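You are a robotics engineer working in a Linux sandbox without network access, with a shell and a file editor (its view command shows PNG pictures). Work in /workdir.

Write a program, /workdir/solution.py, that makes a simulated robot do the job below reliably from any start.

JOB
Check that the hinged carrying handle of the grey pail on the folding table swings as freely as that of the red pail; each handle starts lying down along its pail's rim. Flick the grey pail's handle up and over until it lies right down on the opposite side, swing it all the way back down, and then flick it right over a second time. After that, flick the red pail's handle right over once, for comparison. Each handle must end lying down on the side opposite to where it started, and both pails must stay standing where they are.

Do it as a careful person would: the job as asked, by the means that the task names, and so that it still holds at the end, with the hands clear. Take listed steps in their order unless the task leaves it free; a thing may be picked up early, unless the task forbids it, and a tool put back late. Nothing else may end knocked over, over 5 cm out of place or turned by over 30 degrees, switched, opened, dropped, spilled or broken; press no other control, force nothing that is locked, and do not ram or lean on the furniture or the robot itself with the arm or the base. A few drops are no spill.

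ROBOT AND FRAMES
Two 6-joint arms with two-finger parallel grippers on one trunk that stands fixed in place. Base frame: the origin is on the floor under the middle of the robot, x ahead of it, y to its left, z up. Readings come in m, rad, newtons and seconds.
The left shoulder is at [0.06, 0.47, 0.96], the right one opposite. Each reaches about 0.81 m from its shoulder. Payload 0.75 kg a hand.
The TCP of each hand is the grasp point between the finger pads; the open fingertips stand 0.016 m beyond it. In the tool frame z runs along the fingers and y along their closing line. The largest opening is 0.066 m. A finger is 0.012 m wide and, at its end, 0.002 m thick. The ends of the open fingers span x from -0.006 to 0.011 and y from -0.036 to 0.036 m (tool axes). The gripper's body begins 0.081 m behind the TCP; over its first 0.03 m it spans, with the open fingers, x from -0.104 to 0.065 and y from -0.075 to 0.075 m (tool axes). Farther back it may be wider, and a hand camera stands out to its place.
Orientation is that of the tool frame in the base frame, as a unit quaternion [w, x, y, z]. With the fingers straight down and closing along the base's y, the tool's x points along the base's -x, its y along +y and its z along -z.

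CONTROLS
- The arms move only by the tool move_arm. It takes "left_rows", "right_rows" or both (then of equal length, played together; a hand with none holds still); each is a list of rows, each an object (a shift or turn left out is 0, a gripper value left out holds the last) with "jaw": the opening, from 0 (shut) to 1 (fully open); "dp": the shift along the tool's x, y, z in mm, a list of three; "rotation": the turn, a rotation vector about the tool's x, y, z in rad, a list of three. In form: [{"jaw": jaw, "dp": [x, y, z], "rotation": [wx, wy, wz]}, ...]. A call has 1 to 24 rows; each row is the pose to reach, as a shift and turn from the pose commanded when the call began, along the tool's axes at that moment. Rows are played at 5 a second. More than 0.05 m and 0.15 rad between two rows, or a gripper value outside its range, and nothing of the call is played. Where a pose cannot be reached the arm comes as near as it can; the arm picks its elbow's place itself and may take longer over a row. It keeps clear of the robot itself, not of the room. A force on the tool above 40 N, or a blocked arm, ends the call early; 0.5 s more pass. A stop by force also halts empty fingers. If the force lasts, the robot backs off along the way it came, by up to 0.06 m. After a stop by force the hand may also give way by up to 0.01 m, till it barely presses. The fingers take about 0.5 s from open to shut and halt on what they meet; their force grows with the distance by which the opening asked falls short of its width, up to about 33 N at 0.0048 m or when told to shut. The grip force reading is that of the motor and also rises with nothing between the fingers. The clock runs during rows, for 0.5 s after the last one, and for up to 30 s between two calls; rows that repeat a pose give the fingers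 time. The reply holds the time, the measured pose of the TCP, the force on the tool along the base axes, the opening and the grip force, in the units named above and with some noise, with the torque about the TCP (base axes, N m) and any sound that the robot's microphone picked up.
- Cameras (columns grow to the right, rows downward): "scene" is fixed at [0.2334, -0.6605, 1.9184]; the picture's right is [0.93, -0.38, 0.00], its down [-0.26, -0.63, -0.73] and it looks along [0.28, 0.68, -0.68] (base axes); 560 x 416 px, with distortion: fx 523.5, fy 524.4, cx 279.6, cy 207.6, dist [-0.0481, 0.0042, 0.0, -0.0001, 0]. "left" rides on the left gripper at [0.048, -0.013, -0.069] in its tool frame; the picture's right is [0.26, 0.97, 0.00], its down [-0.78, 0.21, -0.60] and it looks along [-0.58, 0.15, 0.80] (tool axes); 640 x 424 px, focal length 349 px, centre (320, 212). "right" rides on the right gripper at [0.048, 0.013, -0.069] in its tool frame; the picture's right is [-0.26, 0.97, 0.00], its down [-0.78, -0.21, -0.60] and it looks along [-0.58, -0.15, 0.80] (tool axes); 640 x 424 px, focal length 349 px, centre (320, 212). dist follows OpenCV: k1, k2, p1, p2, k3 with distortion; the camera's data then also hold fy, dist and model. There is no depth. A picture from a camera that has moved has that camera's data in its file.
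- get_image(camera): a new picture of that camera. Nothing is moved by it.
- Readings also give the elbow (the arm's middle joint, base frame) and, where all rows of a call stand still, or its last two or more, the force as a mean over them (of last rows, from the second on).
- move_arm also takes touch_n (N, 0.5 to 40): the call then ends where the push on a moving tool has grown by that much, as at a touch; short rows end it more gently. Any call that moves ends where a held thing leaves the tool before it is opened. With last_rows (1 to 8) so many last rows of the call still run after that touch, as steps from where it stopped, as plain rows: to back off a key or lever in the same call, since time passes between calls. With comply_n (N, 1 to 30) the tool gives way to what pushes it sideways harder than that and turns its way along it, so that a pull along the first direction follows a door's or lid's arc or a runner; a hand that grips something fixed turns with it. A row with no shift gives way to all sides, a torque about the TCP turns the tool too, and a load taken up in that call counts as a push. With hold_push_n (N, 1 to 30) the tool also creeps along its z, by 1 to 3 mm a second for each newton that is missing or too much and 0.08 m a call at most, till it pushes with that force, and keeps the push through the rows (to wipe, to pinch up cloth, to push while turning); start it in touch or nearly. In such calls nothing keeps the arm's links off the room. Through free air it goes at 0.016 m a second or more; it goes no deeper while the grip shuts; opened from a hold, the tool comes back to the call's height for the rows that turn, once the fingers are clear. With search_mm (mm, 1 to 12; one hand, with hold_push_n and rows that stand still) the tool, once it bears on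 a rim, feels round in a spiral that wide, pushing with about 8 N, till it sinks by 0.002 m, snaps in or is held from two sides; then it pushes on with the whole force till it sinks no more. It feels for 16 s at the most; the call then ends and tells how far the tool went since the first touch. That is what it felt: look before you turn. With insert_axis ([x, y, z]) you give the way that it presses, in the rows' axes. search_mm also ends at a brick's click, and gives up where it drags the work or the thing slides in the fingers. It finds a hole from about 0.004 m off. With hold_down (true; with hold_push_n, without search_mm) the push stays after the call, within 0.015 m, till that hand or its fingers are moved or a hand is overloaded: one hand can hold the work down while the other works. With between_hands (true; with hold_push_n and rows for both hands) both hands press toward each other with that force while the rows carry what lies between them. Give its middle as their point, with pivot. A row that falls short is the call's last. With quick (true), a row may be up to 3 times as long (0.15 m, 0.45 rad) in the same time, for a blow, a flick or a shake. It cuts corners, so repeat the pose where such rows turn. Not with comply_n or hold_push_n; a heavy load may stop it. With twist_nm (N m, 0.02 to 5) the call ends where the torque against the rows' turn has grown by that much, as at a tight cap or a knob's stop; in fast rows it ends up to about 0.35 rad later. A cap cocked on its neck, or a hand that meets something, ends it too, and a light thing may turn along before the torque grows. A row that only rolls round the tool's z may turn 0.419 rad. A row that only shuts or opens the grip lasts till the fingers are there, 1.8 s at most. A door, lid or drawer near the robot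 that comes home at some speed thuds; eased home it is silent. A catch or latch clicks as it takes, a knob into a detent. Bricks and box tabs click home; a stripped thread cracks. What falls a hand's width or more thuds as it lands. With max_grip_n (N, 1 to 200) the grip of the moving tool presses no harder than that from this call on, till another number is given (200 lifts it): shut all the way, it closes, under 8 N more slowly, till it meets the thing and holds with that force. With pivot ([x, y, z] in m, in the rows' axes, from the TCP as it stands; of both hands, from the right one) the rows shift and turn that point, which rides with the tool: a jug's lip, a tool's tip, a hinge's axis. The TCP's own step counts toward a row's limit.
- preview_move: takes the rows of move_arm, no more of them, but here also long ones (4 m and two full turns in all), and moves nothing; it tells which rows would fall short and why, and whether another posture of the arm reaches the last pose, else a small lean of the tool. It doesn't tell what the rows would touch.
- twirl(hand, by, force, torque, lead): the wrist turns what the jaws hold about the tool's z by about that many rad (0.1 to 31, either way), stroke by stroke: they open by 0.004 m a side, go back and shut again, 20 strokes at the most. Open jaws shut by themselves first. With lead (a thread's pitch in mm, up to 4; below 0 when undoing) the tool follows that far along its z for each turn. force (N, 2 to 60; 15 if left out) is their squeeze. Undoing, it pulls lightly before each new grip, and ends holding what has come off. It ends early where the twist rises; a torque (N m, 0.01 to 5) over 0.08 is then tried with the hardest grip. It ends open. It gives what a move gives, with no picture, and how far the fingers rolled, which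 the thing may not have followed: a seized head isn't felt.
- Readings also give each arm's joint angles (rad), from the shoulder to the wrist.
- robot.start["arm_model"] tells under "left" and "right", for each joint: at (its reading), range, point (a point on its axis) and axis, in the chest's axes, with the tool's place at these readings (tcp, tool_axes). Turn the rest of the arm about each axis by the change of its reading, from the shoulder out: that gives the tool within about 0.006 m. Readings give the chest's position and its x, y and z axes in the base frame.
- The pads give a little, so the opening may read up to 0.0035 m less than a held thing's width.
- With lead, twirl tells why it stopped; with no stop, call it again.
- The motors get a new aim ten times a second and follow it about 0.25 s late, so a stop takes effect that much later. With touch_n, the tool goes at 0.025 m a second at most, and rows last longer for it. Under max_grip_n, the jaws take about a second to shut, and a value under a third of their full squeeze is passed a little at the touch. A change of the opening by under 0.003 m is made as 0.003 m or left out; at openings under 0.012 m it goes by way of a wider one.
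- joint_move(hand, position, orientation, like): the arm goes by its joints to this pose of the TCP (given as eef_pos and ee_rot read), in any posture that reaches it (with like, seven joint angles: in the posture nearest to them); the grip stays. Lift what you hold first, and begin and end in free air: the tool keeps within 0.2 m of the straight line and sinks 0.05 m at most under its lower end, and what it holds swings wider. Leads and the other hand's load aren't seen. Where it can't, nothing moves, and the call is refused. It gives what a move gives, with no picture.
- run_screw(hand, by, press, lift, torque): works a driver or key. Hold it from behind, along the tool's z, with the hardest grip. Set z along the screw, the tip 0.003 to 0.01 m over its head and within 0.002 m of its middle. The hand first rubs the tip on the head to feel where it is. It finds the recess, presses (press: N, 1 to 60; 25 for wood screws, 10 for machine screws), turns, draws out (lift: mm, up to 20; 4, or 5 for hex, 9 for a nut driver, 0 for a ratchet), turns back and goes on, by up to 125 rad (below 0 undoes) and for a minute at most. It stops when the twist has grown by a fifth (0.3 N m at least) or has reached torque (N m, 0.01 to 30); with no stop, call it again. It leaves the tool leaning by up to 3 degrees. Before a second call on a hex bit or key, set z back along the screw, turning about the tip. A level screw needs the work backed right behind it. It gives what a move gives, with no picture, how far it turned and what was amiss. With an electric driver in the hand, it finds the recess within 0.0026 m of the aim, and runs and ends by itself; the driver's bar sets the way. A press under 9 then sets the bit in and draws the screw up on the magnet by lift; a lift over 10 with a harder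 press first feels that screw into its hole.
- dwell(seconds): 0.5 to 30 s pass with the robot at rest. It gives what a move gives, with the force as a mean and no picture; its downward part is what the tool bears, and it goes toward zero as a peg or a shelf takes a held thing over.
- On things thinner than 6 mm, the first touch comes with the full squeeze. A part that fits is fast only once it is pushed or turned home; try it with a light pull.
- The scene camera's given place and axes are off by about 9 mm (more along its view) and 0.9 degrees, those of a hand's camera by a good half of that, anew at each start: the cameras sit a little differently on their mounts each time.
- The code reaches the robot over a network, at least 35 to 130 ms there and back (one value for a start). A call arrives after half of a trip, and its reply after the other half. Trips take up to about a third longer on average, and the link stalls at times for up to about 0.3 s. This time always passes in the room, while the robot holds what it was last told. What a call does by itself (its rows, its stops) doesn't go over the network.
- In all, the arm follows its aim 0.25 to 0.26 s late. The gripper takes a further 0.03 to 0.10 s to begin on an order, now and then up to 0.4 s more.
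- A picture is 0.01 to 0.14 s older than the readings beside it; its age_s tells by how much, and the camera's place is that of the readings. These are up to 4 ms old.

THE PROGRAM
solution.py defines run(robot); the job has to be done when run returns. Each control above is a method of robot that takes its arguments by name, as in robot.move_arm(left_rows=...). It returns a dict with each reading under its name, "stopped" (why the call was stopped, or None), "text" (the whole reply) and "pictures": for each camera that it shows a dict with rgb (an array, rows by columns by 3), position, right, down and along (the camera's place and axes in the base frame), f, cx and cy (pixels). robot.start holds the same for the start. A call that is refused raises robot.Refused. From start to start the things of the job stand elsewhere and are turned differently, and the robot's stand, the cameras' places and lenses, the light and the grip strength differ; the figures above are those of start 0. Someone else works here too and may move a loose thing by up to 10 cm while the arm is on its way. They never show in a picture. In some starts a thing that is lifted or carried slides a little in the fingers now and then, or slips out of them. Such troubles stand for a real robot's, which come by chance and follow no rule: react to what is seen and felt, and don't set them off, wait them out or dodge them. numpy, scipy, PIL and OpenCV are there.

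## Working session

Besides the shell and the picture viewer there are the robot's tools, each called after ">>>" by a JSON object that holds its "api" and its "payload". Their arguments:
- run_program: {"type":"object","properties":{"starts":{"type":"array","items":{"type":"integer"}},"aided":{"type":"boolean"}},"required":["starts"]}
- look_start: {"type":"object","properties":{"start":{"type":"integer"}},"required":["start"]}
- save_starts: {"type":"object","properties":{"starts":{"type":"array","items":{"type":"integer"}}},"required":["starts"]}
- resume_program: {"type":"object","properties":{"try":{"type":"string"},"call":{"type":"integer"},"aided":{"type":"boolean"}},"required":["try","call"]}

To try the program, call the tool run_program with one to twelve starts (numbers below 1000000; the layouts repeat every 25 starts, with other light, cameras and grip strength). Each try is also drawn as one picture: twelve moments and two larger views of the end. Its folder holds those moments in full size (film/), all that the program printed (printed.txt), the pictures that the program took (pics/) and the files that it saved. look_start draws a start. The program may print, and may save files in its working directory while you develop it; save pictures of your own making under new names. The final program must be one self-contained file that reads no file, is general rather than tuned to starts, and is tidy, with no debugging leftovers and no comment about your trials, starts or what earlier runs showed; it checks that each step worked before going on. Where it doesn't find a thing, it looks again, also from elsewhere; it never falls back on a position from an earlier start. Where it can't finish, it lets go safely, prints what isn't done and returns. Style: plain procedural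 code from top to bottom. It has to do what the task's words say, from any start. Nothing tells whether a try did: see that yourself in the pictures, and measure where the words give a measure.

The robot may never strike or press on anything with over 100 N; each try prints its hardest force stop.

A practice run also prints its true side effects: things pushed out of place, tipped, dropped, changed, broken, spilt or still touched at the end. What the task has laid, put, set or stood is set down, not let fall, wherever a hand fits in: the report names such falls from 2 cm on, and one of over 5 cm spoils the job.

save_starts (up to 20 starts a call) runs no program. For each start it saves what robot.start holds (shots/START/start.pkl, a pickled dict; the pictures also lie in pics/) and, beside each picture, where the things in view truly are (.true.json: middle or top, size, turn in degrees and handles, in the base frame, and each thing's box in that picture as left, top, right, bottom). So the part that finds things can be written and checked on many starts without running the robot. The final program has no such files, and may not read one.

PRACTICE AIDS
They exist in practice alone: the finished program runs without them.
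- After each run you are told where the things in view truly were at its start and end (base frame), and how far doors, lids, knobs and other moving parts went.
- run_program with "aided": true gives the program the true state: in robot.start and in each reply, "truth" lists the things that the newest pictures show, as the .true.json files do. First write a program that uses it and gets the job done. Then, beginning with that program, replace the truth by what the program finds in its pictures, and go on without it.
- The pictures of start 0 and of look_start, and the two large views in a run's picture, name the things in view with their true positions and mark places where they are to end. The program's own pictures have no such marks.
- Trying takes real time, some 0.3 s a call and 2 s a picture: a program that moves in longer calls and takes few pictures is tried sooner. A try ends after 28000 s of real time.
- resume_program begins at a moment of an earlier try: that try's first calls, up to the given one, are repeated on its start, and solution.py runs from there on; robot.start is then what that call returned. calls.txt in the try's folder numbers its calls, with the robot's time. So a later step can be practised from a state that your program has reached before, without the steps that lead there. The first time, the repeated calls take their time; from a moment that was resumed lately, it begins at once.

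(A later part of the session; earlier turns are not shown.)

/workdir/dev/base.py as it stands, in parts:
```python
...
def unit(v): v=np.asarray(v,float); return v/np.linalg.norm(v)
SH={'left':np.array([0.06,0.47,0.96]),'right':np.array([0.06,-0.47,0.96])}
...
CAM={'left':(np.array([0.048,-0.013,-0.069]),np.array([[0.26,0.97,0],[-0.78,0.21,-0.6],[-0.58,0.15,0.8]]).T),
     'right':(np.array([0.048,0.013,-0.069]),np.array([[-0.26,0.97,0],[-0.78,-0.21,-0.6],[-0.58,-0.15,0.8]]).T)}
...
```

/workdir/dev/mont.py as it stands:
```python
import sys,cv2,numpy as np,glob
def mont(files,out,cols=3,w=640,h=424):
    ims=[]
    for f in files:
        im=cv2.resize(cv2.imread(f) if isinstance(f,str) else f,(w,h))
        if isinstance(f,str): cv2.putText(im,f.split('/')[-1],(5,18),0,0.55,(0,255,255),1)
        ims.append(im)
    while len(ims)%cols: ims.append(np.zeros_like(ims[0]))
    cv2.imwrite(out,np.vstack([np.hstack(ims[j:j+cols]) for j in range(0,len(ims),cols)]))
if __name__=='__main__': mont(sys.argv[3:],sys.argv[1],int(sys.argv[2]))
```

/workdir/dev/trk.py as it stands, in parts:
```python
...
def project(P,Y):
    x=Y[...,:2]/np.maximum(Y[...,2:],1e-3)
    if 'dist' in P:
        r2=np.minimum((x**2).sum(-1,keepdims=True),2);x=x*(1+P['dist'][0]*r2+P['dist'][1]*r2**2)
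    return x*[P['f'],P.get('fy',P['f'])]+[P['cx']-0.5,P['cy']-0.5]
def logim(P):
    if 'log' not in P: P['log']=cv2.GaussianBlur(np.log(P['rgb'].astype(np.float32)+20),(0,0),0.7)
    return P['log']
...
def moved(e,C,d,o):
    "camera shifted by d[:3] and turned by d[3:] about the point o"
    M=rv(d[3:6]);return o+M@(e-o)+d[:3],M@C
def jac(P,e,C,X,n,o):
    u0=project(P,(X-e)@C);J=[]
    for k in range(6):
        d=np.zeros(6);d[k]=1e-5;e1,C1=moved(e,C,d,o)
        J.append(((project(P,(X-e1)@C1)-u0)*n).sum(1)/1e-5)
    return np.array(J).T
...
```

View /tmp/m.png

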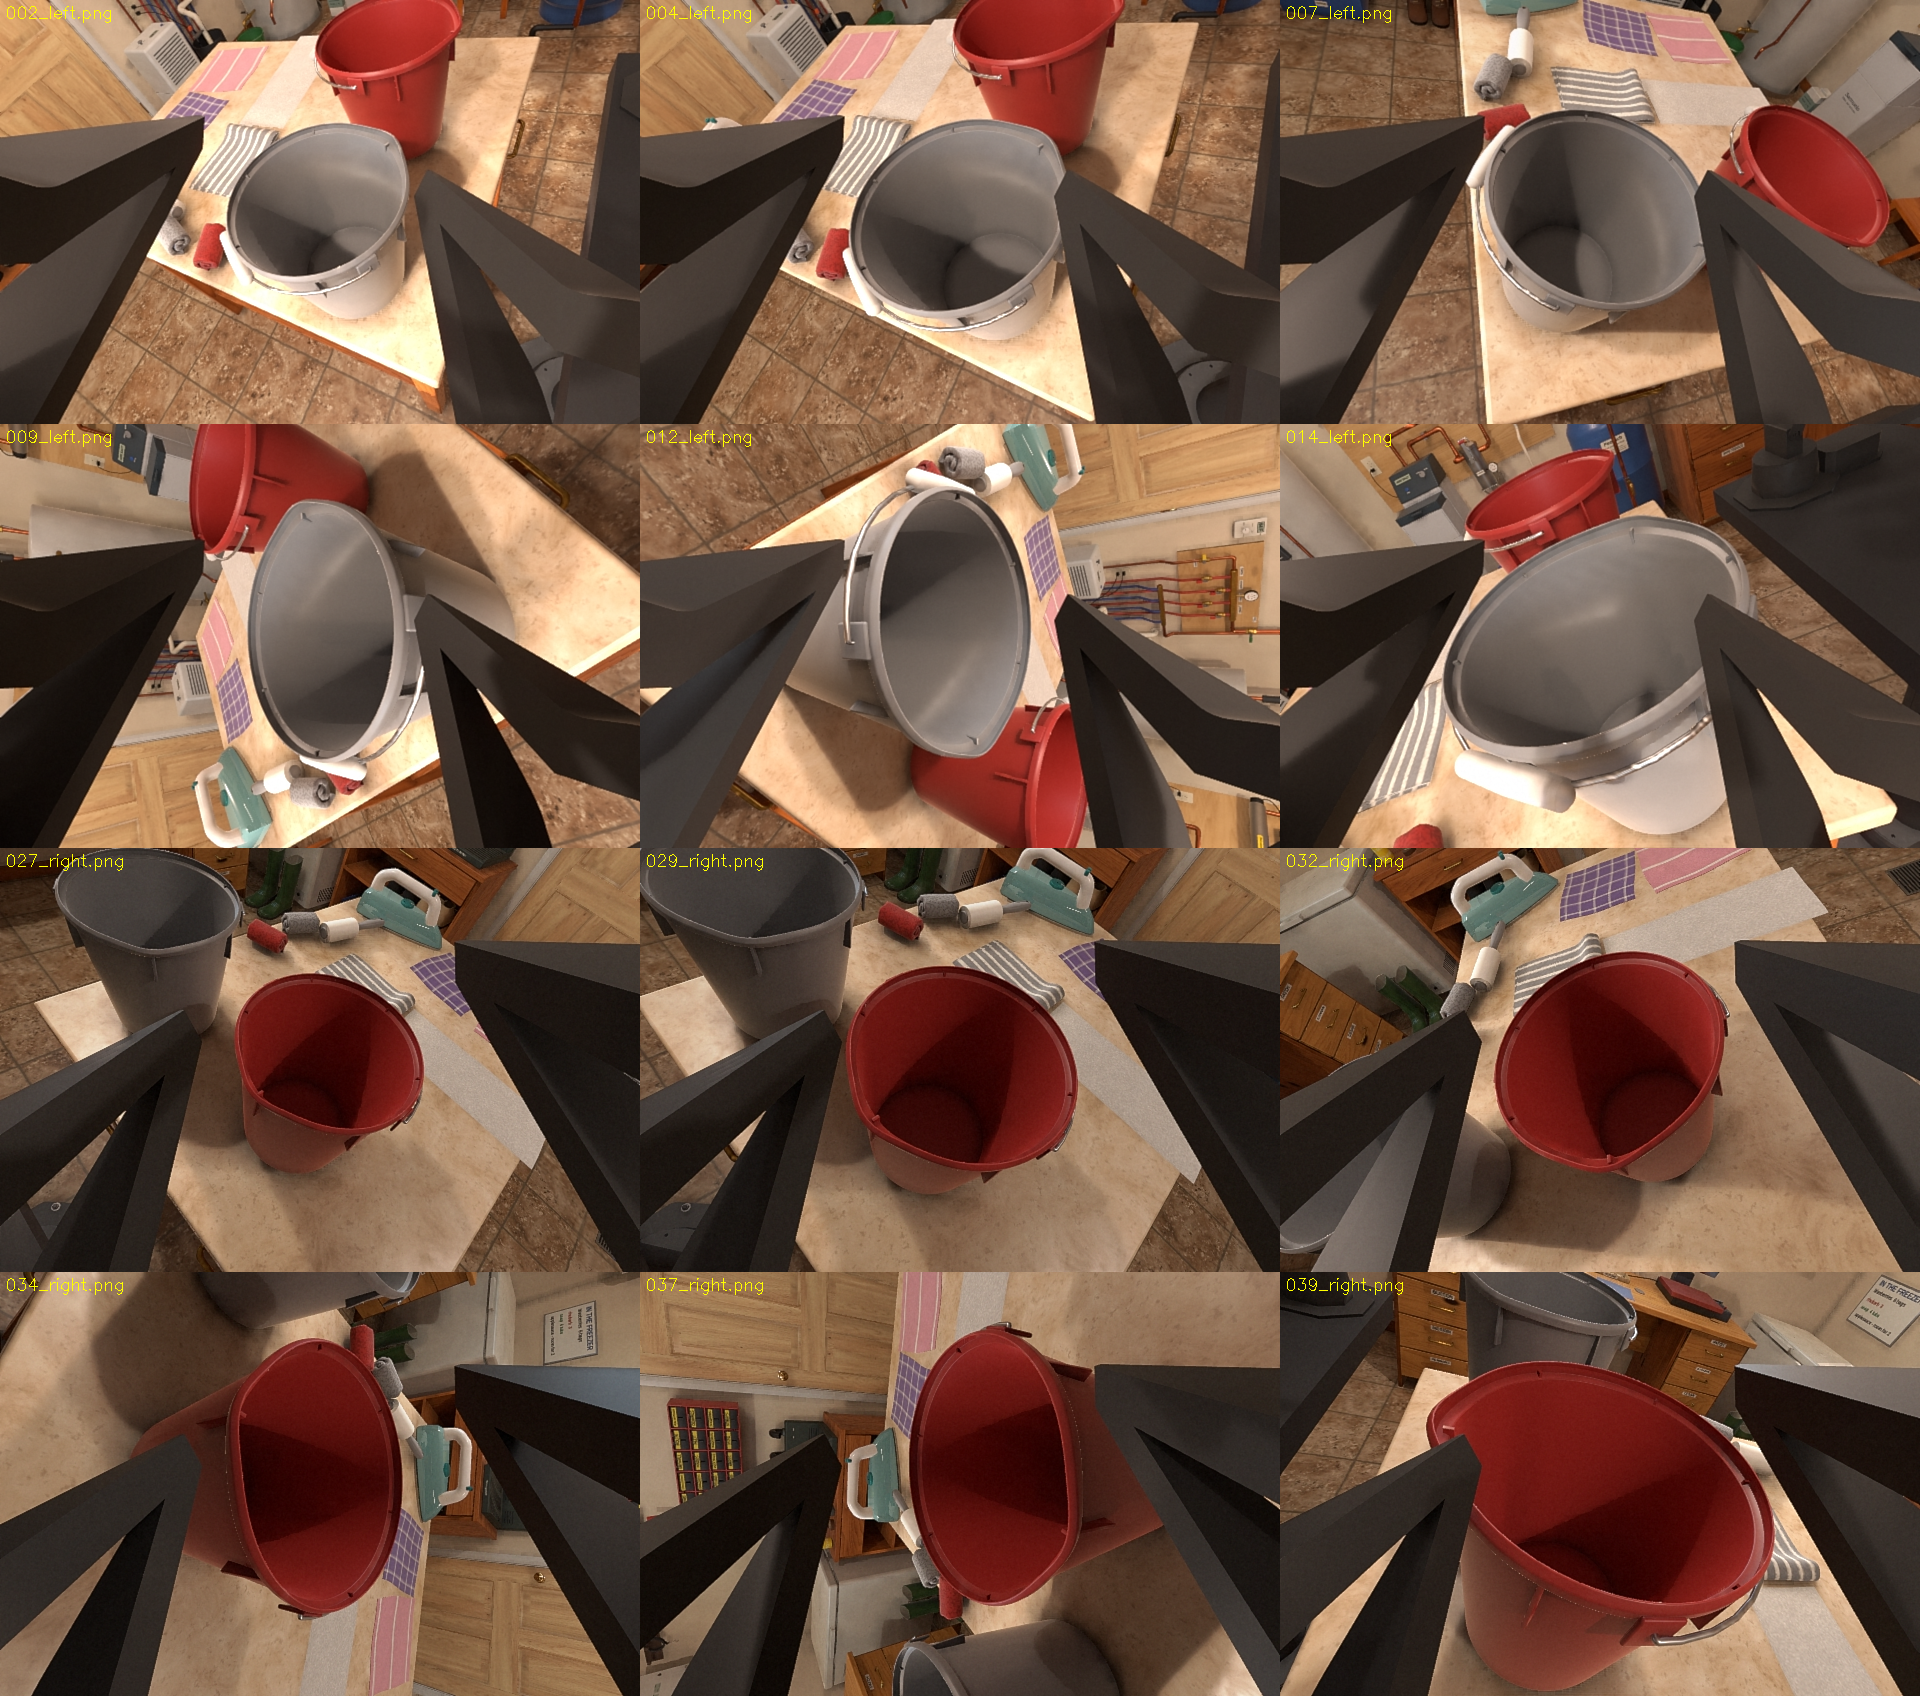

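```bash
cd /workdir; cat dev/e3.py; cat runs/009_start0/printed.txt | cut -c1-200 | head -50; python - <<'E'
import pickle
s=pickle.load(open('shots/0/start.pkl','rb'))
print(s.keys()); print(s['text'][:1800])
E
```

```text
def run(robot):
    L=Arm(robot,'left')
    log=[]
    for p,R in ((np.array([0.48,0.42,1.15]),frame(-55,0,90)),(np.array([0.3,0.3,1.25]),frame(-10,20,0))):
        L.jump(p,R)
        q0=min(ik('left',p,R),key=lambda q:np.abs(q-L.q()).sum())
        seq=[0.0,0.01,0.02,0.03,0.04,0.06,0.08,0.10,0.10,0.10,0.09,0.08,0.07,0.06,0.05,0.04,0.02,0,-0.02,-0.04,-0.04,-0.03,-0.02,-0.01,0,0.02,0.04]
        for d in seq:
            q=q0+d*np.array([-1,-1,0,-1,1,1,-1])
            r=L.rows([fk('left',q)[:2]]*2,step=0.045,turn=0.14)
            log.append((q,L.q(),r['clock']))
            print('%5.2f'%d,np.round((L.q()-q)*1000).astype(int),L.err()[0],r['clock'])
        r=robot.dwell(seconds=5);L.r=r; print('dwell',np.round((L.q()-q)*1000).astype(int))
    pickle.dump(log,open('log.pkl','wb'))
pre left 93.0 [0.515, 0.077, 1.1] (array([-1.9,  0.6,  4.9]), array([ 0.4, -0.4,  0. ])) [0.6, 1.6, 6.0] 23.8
in left 93.0 [0.515, 0.077, 1.1] (array([-4.1, -0. , -1.5]), array([0.6, 0.5, 0. ])) [-12.8, 5.5, 0.2] 25.5
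in right 93.0 [0.515, 0.077, 1.1] (array([-4.1, -0. , -1.5]), array([0.6, 0.5, 0. ])) [-12.8, 5.5, 0.2] 25.5
up0.02 left 93.0 [0.515, 0.077, 1.1] (array([  0.3,  -1.5, -14.3]), array([ 0.9,  1.6, -0.2])) [-2.3, 0.9, -7.8] 27.1
up right 93.0 [0.515, 0.077, 1.1] (array([  0.3,  -1.5, -14.3]), array([ 0.9,  1.6, -0.2])) [-2.3, 0.9, -7.8] 27.1
up0.035 left 93.0 [0.515, 0.077, 1.1] (array([  4.7,  -2. , -20.8]), array([ 1. ,  2.2, -0.2])) [0.6, -0.4, -9.7] 28.4
up right 93.0 [0.515, 0.077, 1.1] (array([  4.7,  -2. , -20.8]), array([ 1. ,  2.2, -0.2])) [0.6, -0.4, -9.7] 28.4
up0.05 left 88.7 [0.518, 0.07, 1.103] (array([  6.7,   0.3, -22.8]), array([1.2, 2.5, 0.2])) [2.4, 1.4, -11.2] 29.8
up right 88.7 [0.518, 0.07, 1.103] (array([  6.7,   0.3, -22.8]), array([1.2, 2.5, 0.2])) [2.4, 1.4, -11.2] 29.8
STOPPED None clock: 31.3
left_eef_pos: [0.4889, 0.1832, 1.1548]
left_ee_rot: [0.675, 0.699, 0.18, 0.154]
left_force: [2.4, 0.0, -11.1]
left_ft_torque: [-0.21, -0.05, -0.36]
left_width: 0.066
left_finger_force: 0.0
left_joint angles: [0.314, 0.035, 0.0, 1.857, 1.827, 0.812, 2.761]
left_elbow: [0.1269, 0.4479, 1.2579]
right_eef_pos: [0.318, -0.0473, 1.3277]
right_ee_rot: [-0.224, 0.677, 0.208, 0.669]
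right_force (array([  7. ,   0.3, -25.2]), array([1.4, 2.5, 0. ]))
up0.065 left 87.3 [0.521, 0.059, 1.107] (array([  7. ,   0.3, -25.2]), array([1.4, 2.5, 0. ])) [2.4, 0.0, -11.1] 31.3
up right 87.3 [0.521, 0.059, 1.107] (array([  7. ,   0.3, -25.2]), array([1.4, 2.5, 0. ])) [2.4, 0.0, -11.1] 31.3
up0.035 left 87.5 [0.516, 0.074, 1.1] (array([  3.8,  -2.1, -12.8]), array([1.1, 1.4, 0. ])) [13.6, -6.2, 0.4] 33.5
up right 87.5 [0.516, 0.074, 1.1] (array([  3.8,  -2.1, -12.8]), array([1.1, 1.4, 0. ])) [13.6, -6.2, 0.4] 33.5
out left 86.6 [0.495, 0.124, 1.1] (array([  7.2,  -2.9, -11.4]), array([0.7, 1.5, 0.2])) [16.2, -5.0, -0.7] 35.5
out right 86.6 [0.495, 0.124, 1.1] (array([  7.2,  -2.9, -11.4]), array([0.7, 1.5, 0.2])) [16.2, -5.0, -0.7] 35.5
dict_keys(['stopped', 'text', 'clock', 'left_eef_pos', 'left_ee_rot', 'left_force', 'left_ft_torque', 'left_width', 'left_finger_force', 'left_joint angles', 'left_elbow', 'right_eef_pos', 'right_ee_rot', 'right_force', 'right_ft_torque', 'right_width', 'right_finger_force', 'right_joint angles', 'right_elbow', 'chest position', 'chest axes', 'pictures', 'arm_model'])
clock: 0.0
left_eef_pos: [0.3002, 0.4703, 1.1577]
left_ee_rot: [-0.003, -0.001, 1.0, 0.0]
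left_force: [0.4, 1.4, 0.2]
left_ft_torque: [0.02, 0.03, -0.02]
left_width: 0.066
left_finger_force: 0.1
left_joint angles: [-0.002, -0.337, 0.0, 1.587, 0.0, 1.899, 0.0]
left_elbow: [0.017, 0.4698, 1.2628]
right_eef_pos: [0.3004, -0.4697, 1.1571]
right_ee_rot: [-0.004, -0.002, 1.0, 0.001]
right_force: [-0.9, 0.4, -0.1]
right_ft_torque: [-0.02, 0.06, 0.0]
right_width: 0.066
right_finger_force: 0.1
right_joint angles: [0.0, -0.337, 0.0, 1.588, 0.002, 1.899, -0.003]
right_elbow: [0.0169, -0.4703, 1.2628]
chest position: [-0.0, 0.0001, 0.9599]
chest axes: [[1.0, 0.0, 0.0], [0.0, 1.0, 0.0], [0.0, 0.0, 1.0]]
```

```bash
cd /workdir/dev; python mont.py /tmp/m.png 3 $(ls ../runs/011_start0/pics/*left*.png | sed -n '2p;3p;4p;5p;6p;8p;12p;13p;14p')
```

```text
(no output)
```

View /tmp/m.png

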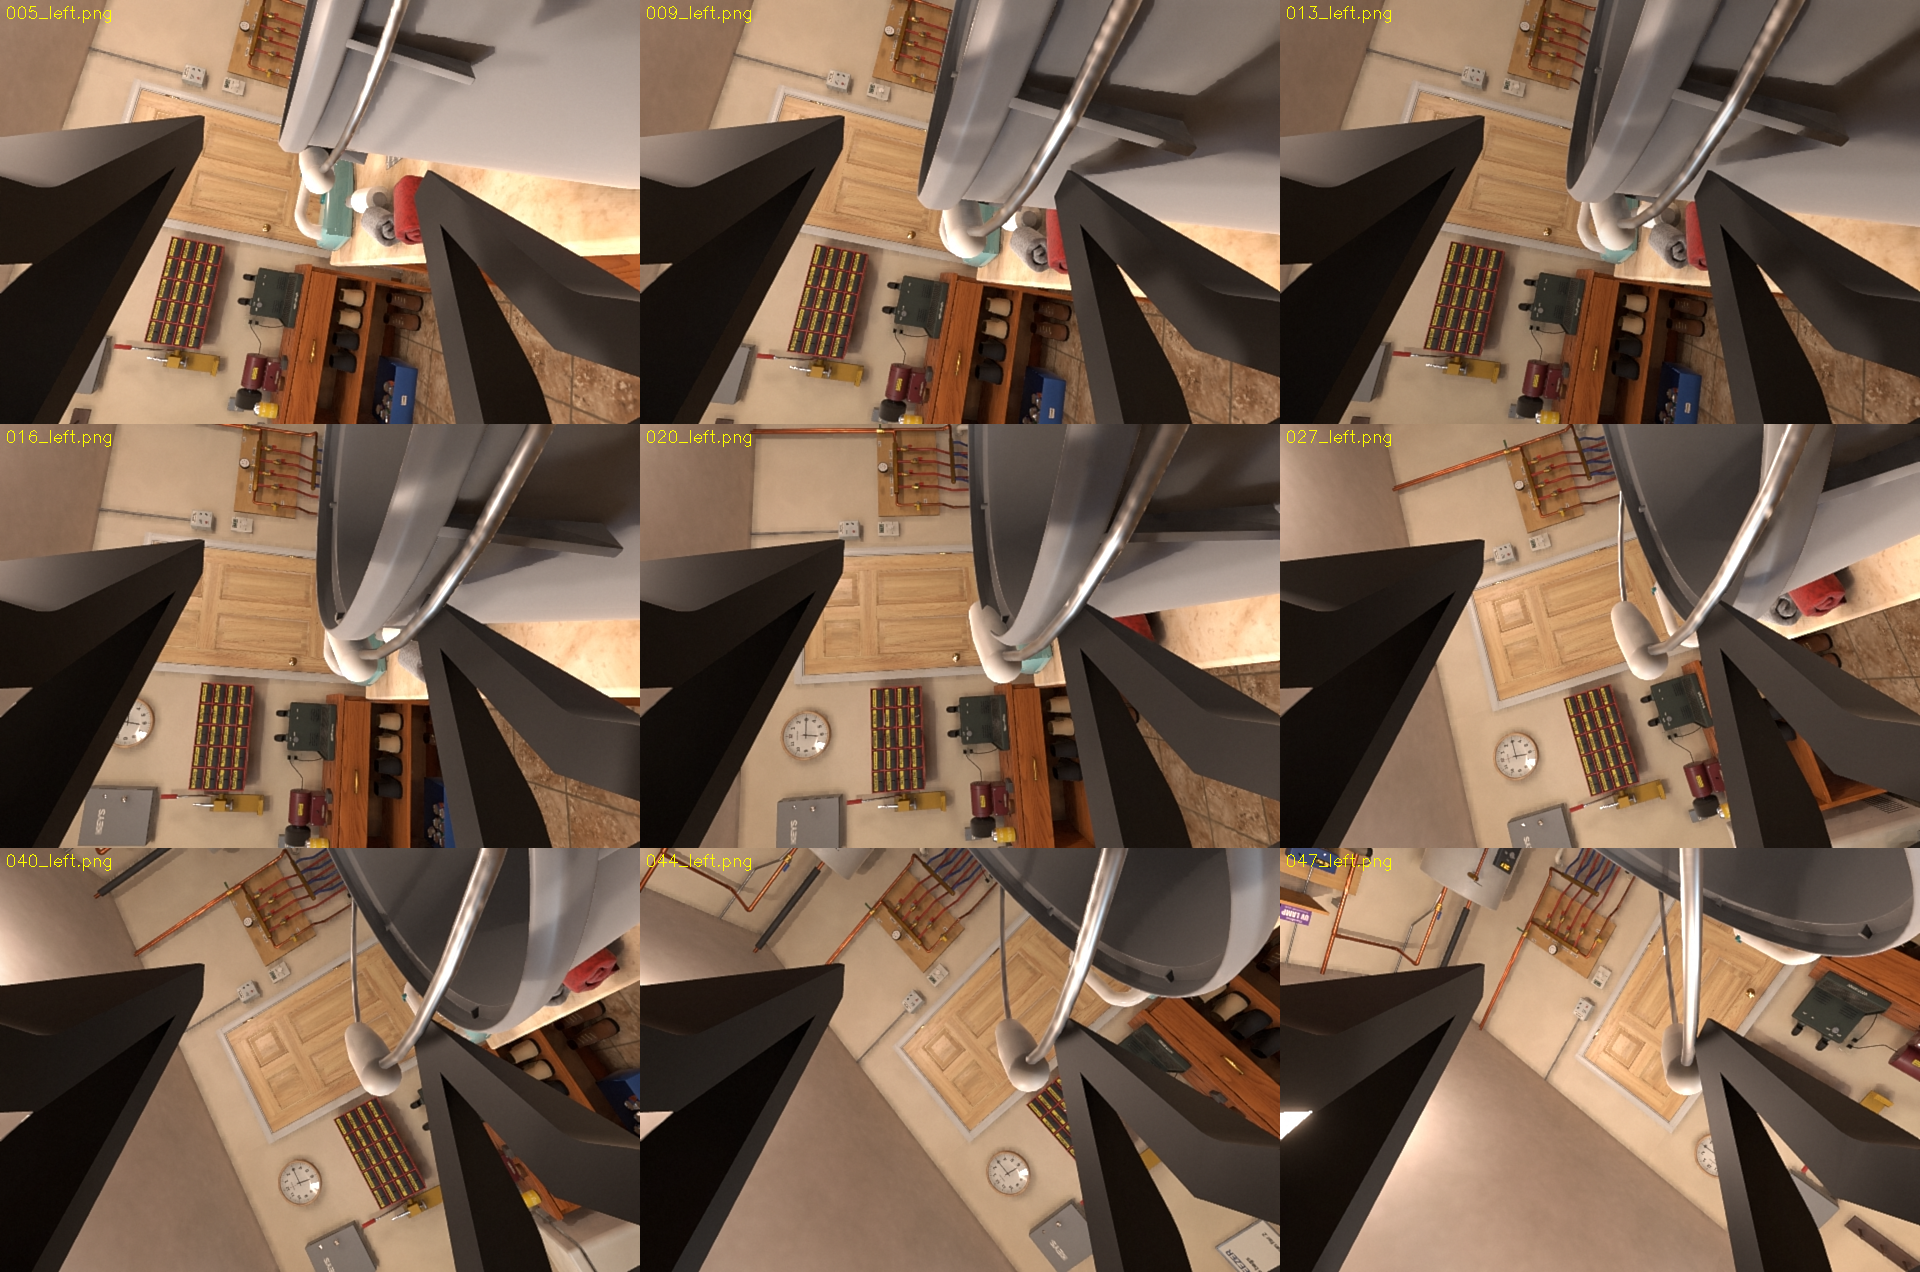

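```bash
cd /workdir/dev; python - <<'E'
import cv2,numpy as np
ims=[]
for f in ['../shots/0/pics/000_left.png','../shots/3/pics/000_right.png']:
    im=cv2.imread(f); im=(255*(im/255.)**0.55).astype(np.uint8)
    im=cv2.resize(im,None,fx=1.5,fy=1.5,interpolation=cv2.INTER_CUBIC)
    for x in range(0,640,50): cv2.line(im,(int(x*1.5),0),(int(x*1.5),8),(0,255,0),1); cv2.putText(im,str(x),(int(x*1.5),20),0,0.4,(0,255,0))
    for y in range(0,424,50): cv2.line(im,(0,int(y*1.5)),(8,int(y*1.5)),(0,255,0),1); cv2.putText(im,str(y),(10,int(y*1.5)+4),0,0.4,(0,255,0))
    ims.append(im)
top=np.hstack(ims)
crops=[]
for f in ['../runs/011_start0/pics/005_left.png','../runs/011_start0/pics/047_left.png']:
    im=cv2.imread(f); im=(255*(im/255.)**0.5).astype(np.uint8)
    for x,y in ((150,95),(390,150)):
        crops.append(cv2.resize(im[y:y+80,x:x+80],None,fx=6,fy=6,interpolation=cv2.INTER_CUBIC))
cv2.imwrite('/tmp/m.png',np.vstack([top,np.hstack(crops)]))
E
```

```text
(no output)
```

View /tmp/m.png

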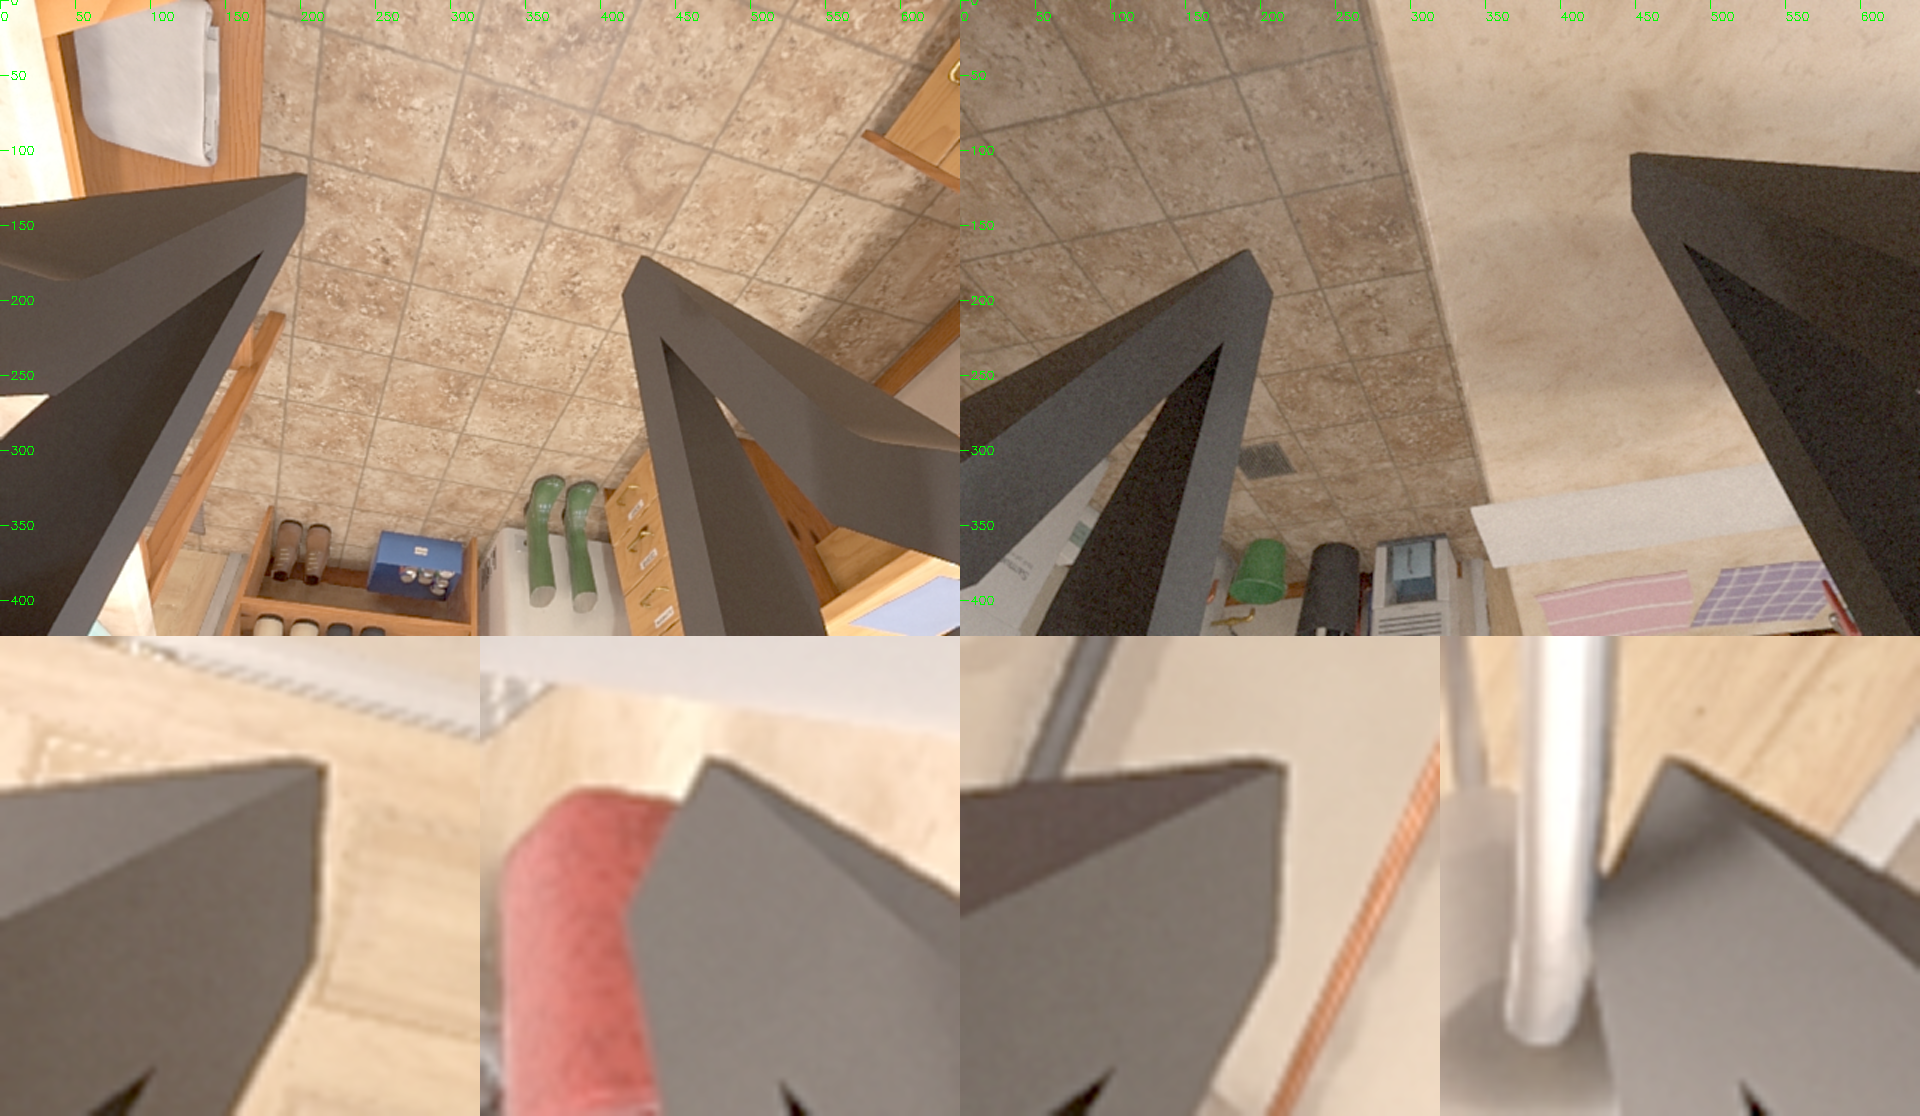

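```bash
cd /workdir/dev; cat > fing.py <<'E'
from trk import *
from scipy.optimize import least_squares
FG=dict(xa=0.004,xb=-0.004,zt=0.016,w=0.033,t=0.0015,dxa=0.49,dya=0.32,dxb=0.0,dyb=0.0)
def mount0(hand):
    p={'left':[.0477,-.013,-.069],'right':[.0477,.013,-.069]}[hand]
    return np.array(p),Rot.from_matrix(CAM[hand][1]).as_matrix()
def fpoints(F):
    X=[];T=[];g=[]
    for s in (1,-1):
        A=np.array([F['xa'],s*F['w'],F['zt']]);B=np.array([F['xb'],s*F['w'],F['zt']])
        da=np.array([F['dxa'],s*F['dya'],-1]);db=np.array([F['dxb'],s*F['dyb'],-1])
        for k,(o,d,ts) in enumerate(((A+[0,s*F['t'],0],da,np.linspace(0.002,0.030,15)),(A,B-A,np.linspace(0.2,0.8,8)),(B,db,np.linspace(0.003,0.05,16)))):
            X.append(o+np.outer(ts,d));T.append(np.tile(unit(d)*s*(1 if k==0 else -1),(len(ts),1)));g+=[k+3*(s<0)]*len(ts)
    return np.concatenate(X),np.concatenate(T),np.array(g)
def fsamples(P,e,C,F):
    X,T,g=fpoints(F);uv=project(P,(X-e)@C);t=project(P,(X+1e-4*T-e)@C)-uv;t/=np.linalg.norm(t,axis=1)[:,None]
    return X,uv,np.c_[t[:,1],-t[:,0]],g
def signed(P,uv,n,K):
    s=np.arange(-K-1,K+2);t=np.c_[n[:,1],-n[:,0]];xy=uv[:,None]+s[None,:,None]*n[:,None]
    I=sum(cv2.remap(logim(P),(xy+k*t[:,None]).astype(np.float32),None,cv2.INTER_LINEAR,borderMode=cv2.BORDER_REPLICATE) for k in (-2,0,2))/3
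    H,W=P['rgb'].shape[:2];ins=(xy[...,0]>1)&(xy[...,0]<W-2)&(xy[...,1]>1)&(xy[...,1]<H-2)
    return (I[:,2:,0]-I[:,:-2,0])/2*ins[:,1:-1]
MS=np.r_[[0.003]*3,[0.01]*3]
def ffit(pics,hand,F,rng=None):
    rng=np.random.default_rng(0);e0,C0=mount0(hand);P=pics[0];K=70
    X,uv,n,g=fsamples(P,e0,C0,F);J=jac(P,e0,C0,X,n,e0)
    L=sum(np.tanh(np.maximum(signed(p,uv,n,K),0)/0.12) for p in pics)/len(pics)
    rows=np.arange(len(X))*(2*K+1);D=rng.normal(size=(4000,6))*MS
    for blur,keep in ((5,150),(3.5,100),(2.5,60),(1.5,40),(1,20),(0.7,1)):
        B=gaussian_filter1d(maximum_filter1d(L,int(blur)*2-1 if blur>=2 else 1,axis=1),blur*0.6,axis=1);B[:,0]=B[:,-1]=0
        S=B.ravel()[np.clip(np.rint(D@J.T).astype(int)+K,0,2*K)+rows].sum(1)-0.15*((D/MS)**2).sum(1)
        top=D[np.argsort(-S)[:keep]]
        Lc=np.linalg.cholesky(np.linalg.inv(J.T@J/len(X)/(blur*0.8)**2*6+np.diag(4/MS**2)))
        D=np.r_[top,top[rng.integers(len(top),size=2500)]+rng.normal(size=(2500,6))@Lc.T*1.5]
    e,C=moved(e0,C0,top[0],e0)
    for K in (9,6,4,3,3):
        X,uv,n,g=fsamples(P,e,C,F);p=sum(np.maximum(signed(q,uv,n,K+1),0) for q in pics)/len(pics)
        i=p[:,1:-1].argmax(1);r=np.arange(len(i));a,b,d=p[r,i],p[r,i+1],p[r,i+2]
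        off=i-K+np.clip(0.5*(a-d)/np.minimum(a-2*b+d,-1e-9),-0.5,0.5);w=(b/(b+0.05))**2*(b>=a)*(b>=d)
        J=jac(P,e,C,X,n,e);d0=np.r_[e-e0,Rot.from_matrix(C@C0.T).as_rotvec()];d=np.zeros(6)
        for it in range(3):
            W=w/(1+((off-J@d)/(0.3*K))**2)/0.5
            d=np.linalg.solve(J.T@(J*W[:,None])+np.diag(1/MS**2),J.T@(W*off)-d0/MS**2)
        obs=uv+n*off[:,None]
        e,C=moved(e,C,d,e)
    return e,C,obs,w,float((w*(np.abs(off)<1)).mean())
if __name__=='__main__':
    import glob
    V=[]
    for f in sorted(glob.glob('../shots/*/start.pkl')):
        s=pickle.load(open(f,'rb'))
        for h in SH: V.append((f.split('/')[2],h,s['pictures'][h]))
    F=dict(FG);keys=[k for k in F if k!='w']
    for rnd in range(4):
        fits=[ffit([P],h,F) for n,h,P in V]
        sc=np.array([f[4] for f in fits]);good=np.where(sc>=np.percentile(sc,25 if rnd<3 else 5))[0]
        def res(x,i,d):
            n_,h,P=V[i];e,C,obs,w,_=fits[i];e,C=moved(e,C,d,e);e0,C0=mount0(h)
            X,uv,n,g=fsamples(P,e,C,{**F,**dict(zip(keys,x))});r=((obs-uv)*n).sum(1)
            return np.r_[r*np.sqrt(w/0.5/(1+(r/1.5)**2)),np.r_[e-e0,Rot.from_matrix(C@C0.T).as_rotvec()]/MS]
        x=np.array([F[k] for k in keys]);ds=np.zeros((len(V),6))
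        for it in range(4):
            H=0;b=0;back={}
            for i in good:
                r=res(x,i,ds[i]);A=np.array([(res(x+1e-6*np.eye(len(x))[k],i,ds[i])-r)/1e-6 for k in range(len(x))]).T
                B=np.array([(res(x,i,ds[i]+1e-6*np.eye(6)[k])-r)/1e-6 for k in range(6)]).T
                Bi=np.linalg.pinv(B);A2=A-B@Bi@A;r2=r-B@Bi@r;H=H+A2.T@A2;b=b+A2.T@r2;back[i]=(Bi@A,Bi@r)
            dx=-np.linalg.solve(H+np.eye(len(x))*1,b);x=x+dx
            for i in good: ds[i]-=back[i][0]@dx+back[i][1]
        F.update(zip(keys,map(float,x)));print(np.round(np.percentile(sc,[0,5,25,50,90]),2),{k:round(v,5) for k,v in F.items()})
    for hh in SH:
        d=np.array([np.r_[(f[0]-mount0(h)[0])*1000,np.degrees(Rot.from_matrix(f[1]@mount0(h)[1].T).as_rotvec())] for f,(n,h,P) in zip(fits,V) if h==hh])
        print(hh,d.mean(0).round(2),d.std(0).round(2),np.abs(d).max(0).round(1))
    print([(V[i][:2],round(sc[i],2)) for i in np.argsort(sc)[:8]])
E
time python fing.py
```

```text
[0.1  0.22 0.31 0.34 0.39] {'xa': 0.00516, 'xb': -0.0027, 'zt': 0.01683, 'w': 0.033, 't': 0.00168, 'dxa': 0.46351, 'dya': 0.15302, 'dxb': 0.0326, 'dyb': -0.03822}
[0.25 0.29 0.34 0.36 0.4 ] {'xa': 0.00588, 'xb': -0.00217, 'zt': 0.0166, 'w': 0.033, 't': 0.00672, 'dxa': 0.43198, 'dya': -0.1115, 'dxb': 0.01461, 'dyb': -0.03761}
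[0.25 0.43 0.5  0.52 0.55] {'xa': 0.00726, 'xb': -0.00251, 'zt': 0.0165, 'w': 0.033, 't': 0.00207, 'dxa': 0.21551, 'dya': 0.40121, 'dxb': -0.32408, 'dyb': 0.08537}
[0.41 0.64 0.72 0.74 0.78] {'xa': 0.00737, 'xb': -0.00232, 'zt': 0.01635, 'w': 0.033, 't': 0.00225, 'dxa': 0.21257, 'dya': 0.41113, 'dxb': -0.34991, 'dyb': 0.09525}
left [ 0.03  1.    0.07  0.12 -0.17  0.15] [4.05 3.56 5.22 0.33 0.26 0.3 ] [ 9.7  9.1 13.1  1.4  0.6  0.8]
right [-0.35 -1.03  0.77 -0.1  -0.17 -0.08] [4.18 2.65 5.23 0.31 0.32 0.33] [12.2  8.6 12.4  0.9  0.9  0.8]
[(('36', 'right'), np.float64(0.41)), (('29', 'left'), np.float64(0.45)), (('59', 'right'), np.float64(0.49)), (('10', 'right'), np.float64(0.52)), (('77', 'left'), np.float64(0.64)), (('78', 'left'), np.float64(0.64)), (('53', 'left'), np.float64(0.64)), (('3', 'left'), np.float64(0.65))]
real	0m15.346s
user	0m21.954s
sys	0m0.724s
```

```bash
cd /workdir/dev; sed -i "s/^FG=.*/FG={'xa': 0.00737, 'xb': -0.00232, 'zt': 0.01635, 'w': 0.033, 't': 0.00225, 'dxa': 0.21257, 'dya': 0.41113, 'dxb': -0.34991, 'dyb': 0.09525}/; s/^MS=.*/MS=np.r_[[0.0045]*3,[0.006]*3]/" fing.py; cat >> fing.py <<'E'
    ims=[]
    for i in list(np.argsort(sc)[:4])+[0,1]:
        P=V[i][2];im=(255*(P['rgb'][:,:,::-1]/255.)**0.6).astype(np.uint8).copy()
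        for p in fsamples(P,*fits[i][:2],F)[1]: cv2.circle(im,tuple(int(v*8) for v in p),10,(0,255,0),-1,cv2.LINE_AA,3)
        ims.append(im)
    from mont import mont
    mont(ims,'/tmp/m.png',3)
E
python fing.py
```

```text
[0.63 0.66 0.72 0.74 0.79] {'xa': 0.00786, 'xb': -0.00191, 'zt': 0.01643, 'w': 0.033, 't': 0.00202, 'dxa': 0.21066, 'dya': 0.41526, 'dxb': -0.34941, 'dyb': 0.09453}
[0.51 0.65 0.72 0.74 0.78] {'xa': 0.00767, 'xb': -0.00208, 'zt': 0.01659, 'w': 0.033, 't': 0.00209, 'dxa': 0.20998, 'dya': 0.41708, 'dxb': -0.35066, 'dyb': 0.09509}
[0.51 0.65 0.72 0.74 0.78] {'xa': 0.00768, 'xb': -0.00208, 'zt': 0.01659, 'w': 0.033, 't': 0.0021, 'dxa': 0.20989, 'dya': 0.41737, 'dxb': -0.35079, 'dyb': 0.09515}
[0.51 0.65 0.72 0.74 0.78] {'xa': 0.00787, 'xb': -0.0019, 'zt': 0.01608, 'w': 0.033, 't': 0.00202, 'dxa': 0.21118, 'dya': 0.41534, 'dxb': -0.34956, 'dyb': 0.09468}
left [ 0.08  0.63  0.35 -0.05  0.03  0.07] [4.19 3.76 5.29 0.28 0.2  0.27] [11.1  8.9 13.   1.   0.5  0.7]
right [-0.3  -0.79  1.13  0.09  0.02 -0.04] [4.31 2.86 5.64 0.23 0.27 0.28] [12.2  9.  15.7  0.6  0.7  0.6]
[(('10', 'right'), np.float64(0.51)), (('29', 'left'), np.float64(0.62)), (('77', 'left'), np.float64(0.64)), (('53', 'left'), np.float64(0.64)), (('78', 'left'), np.float64(0.64)), (('77', 'right'), np.float64(0.65)), (('64', 'left'), np.float64(0.66)), (('3', 'left'), np.float64(0.66))]
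```

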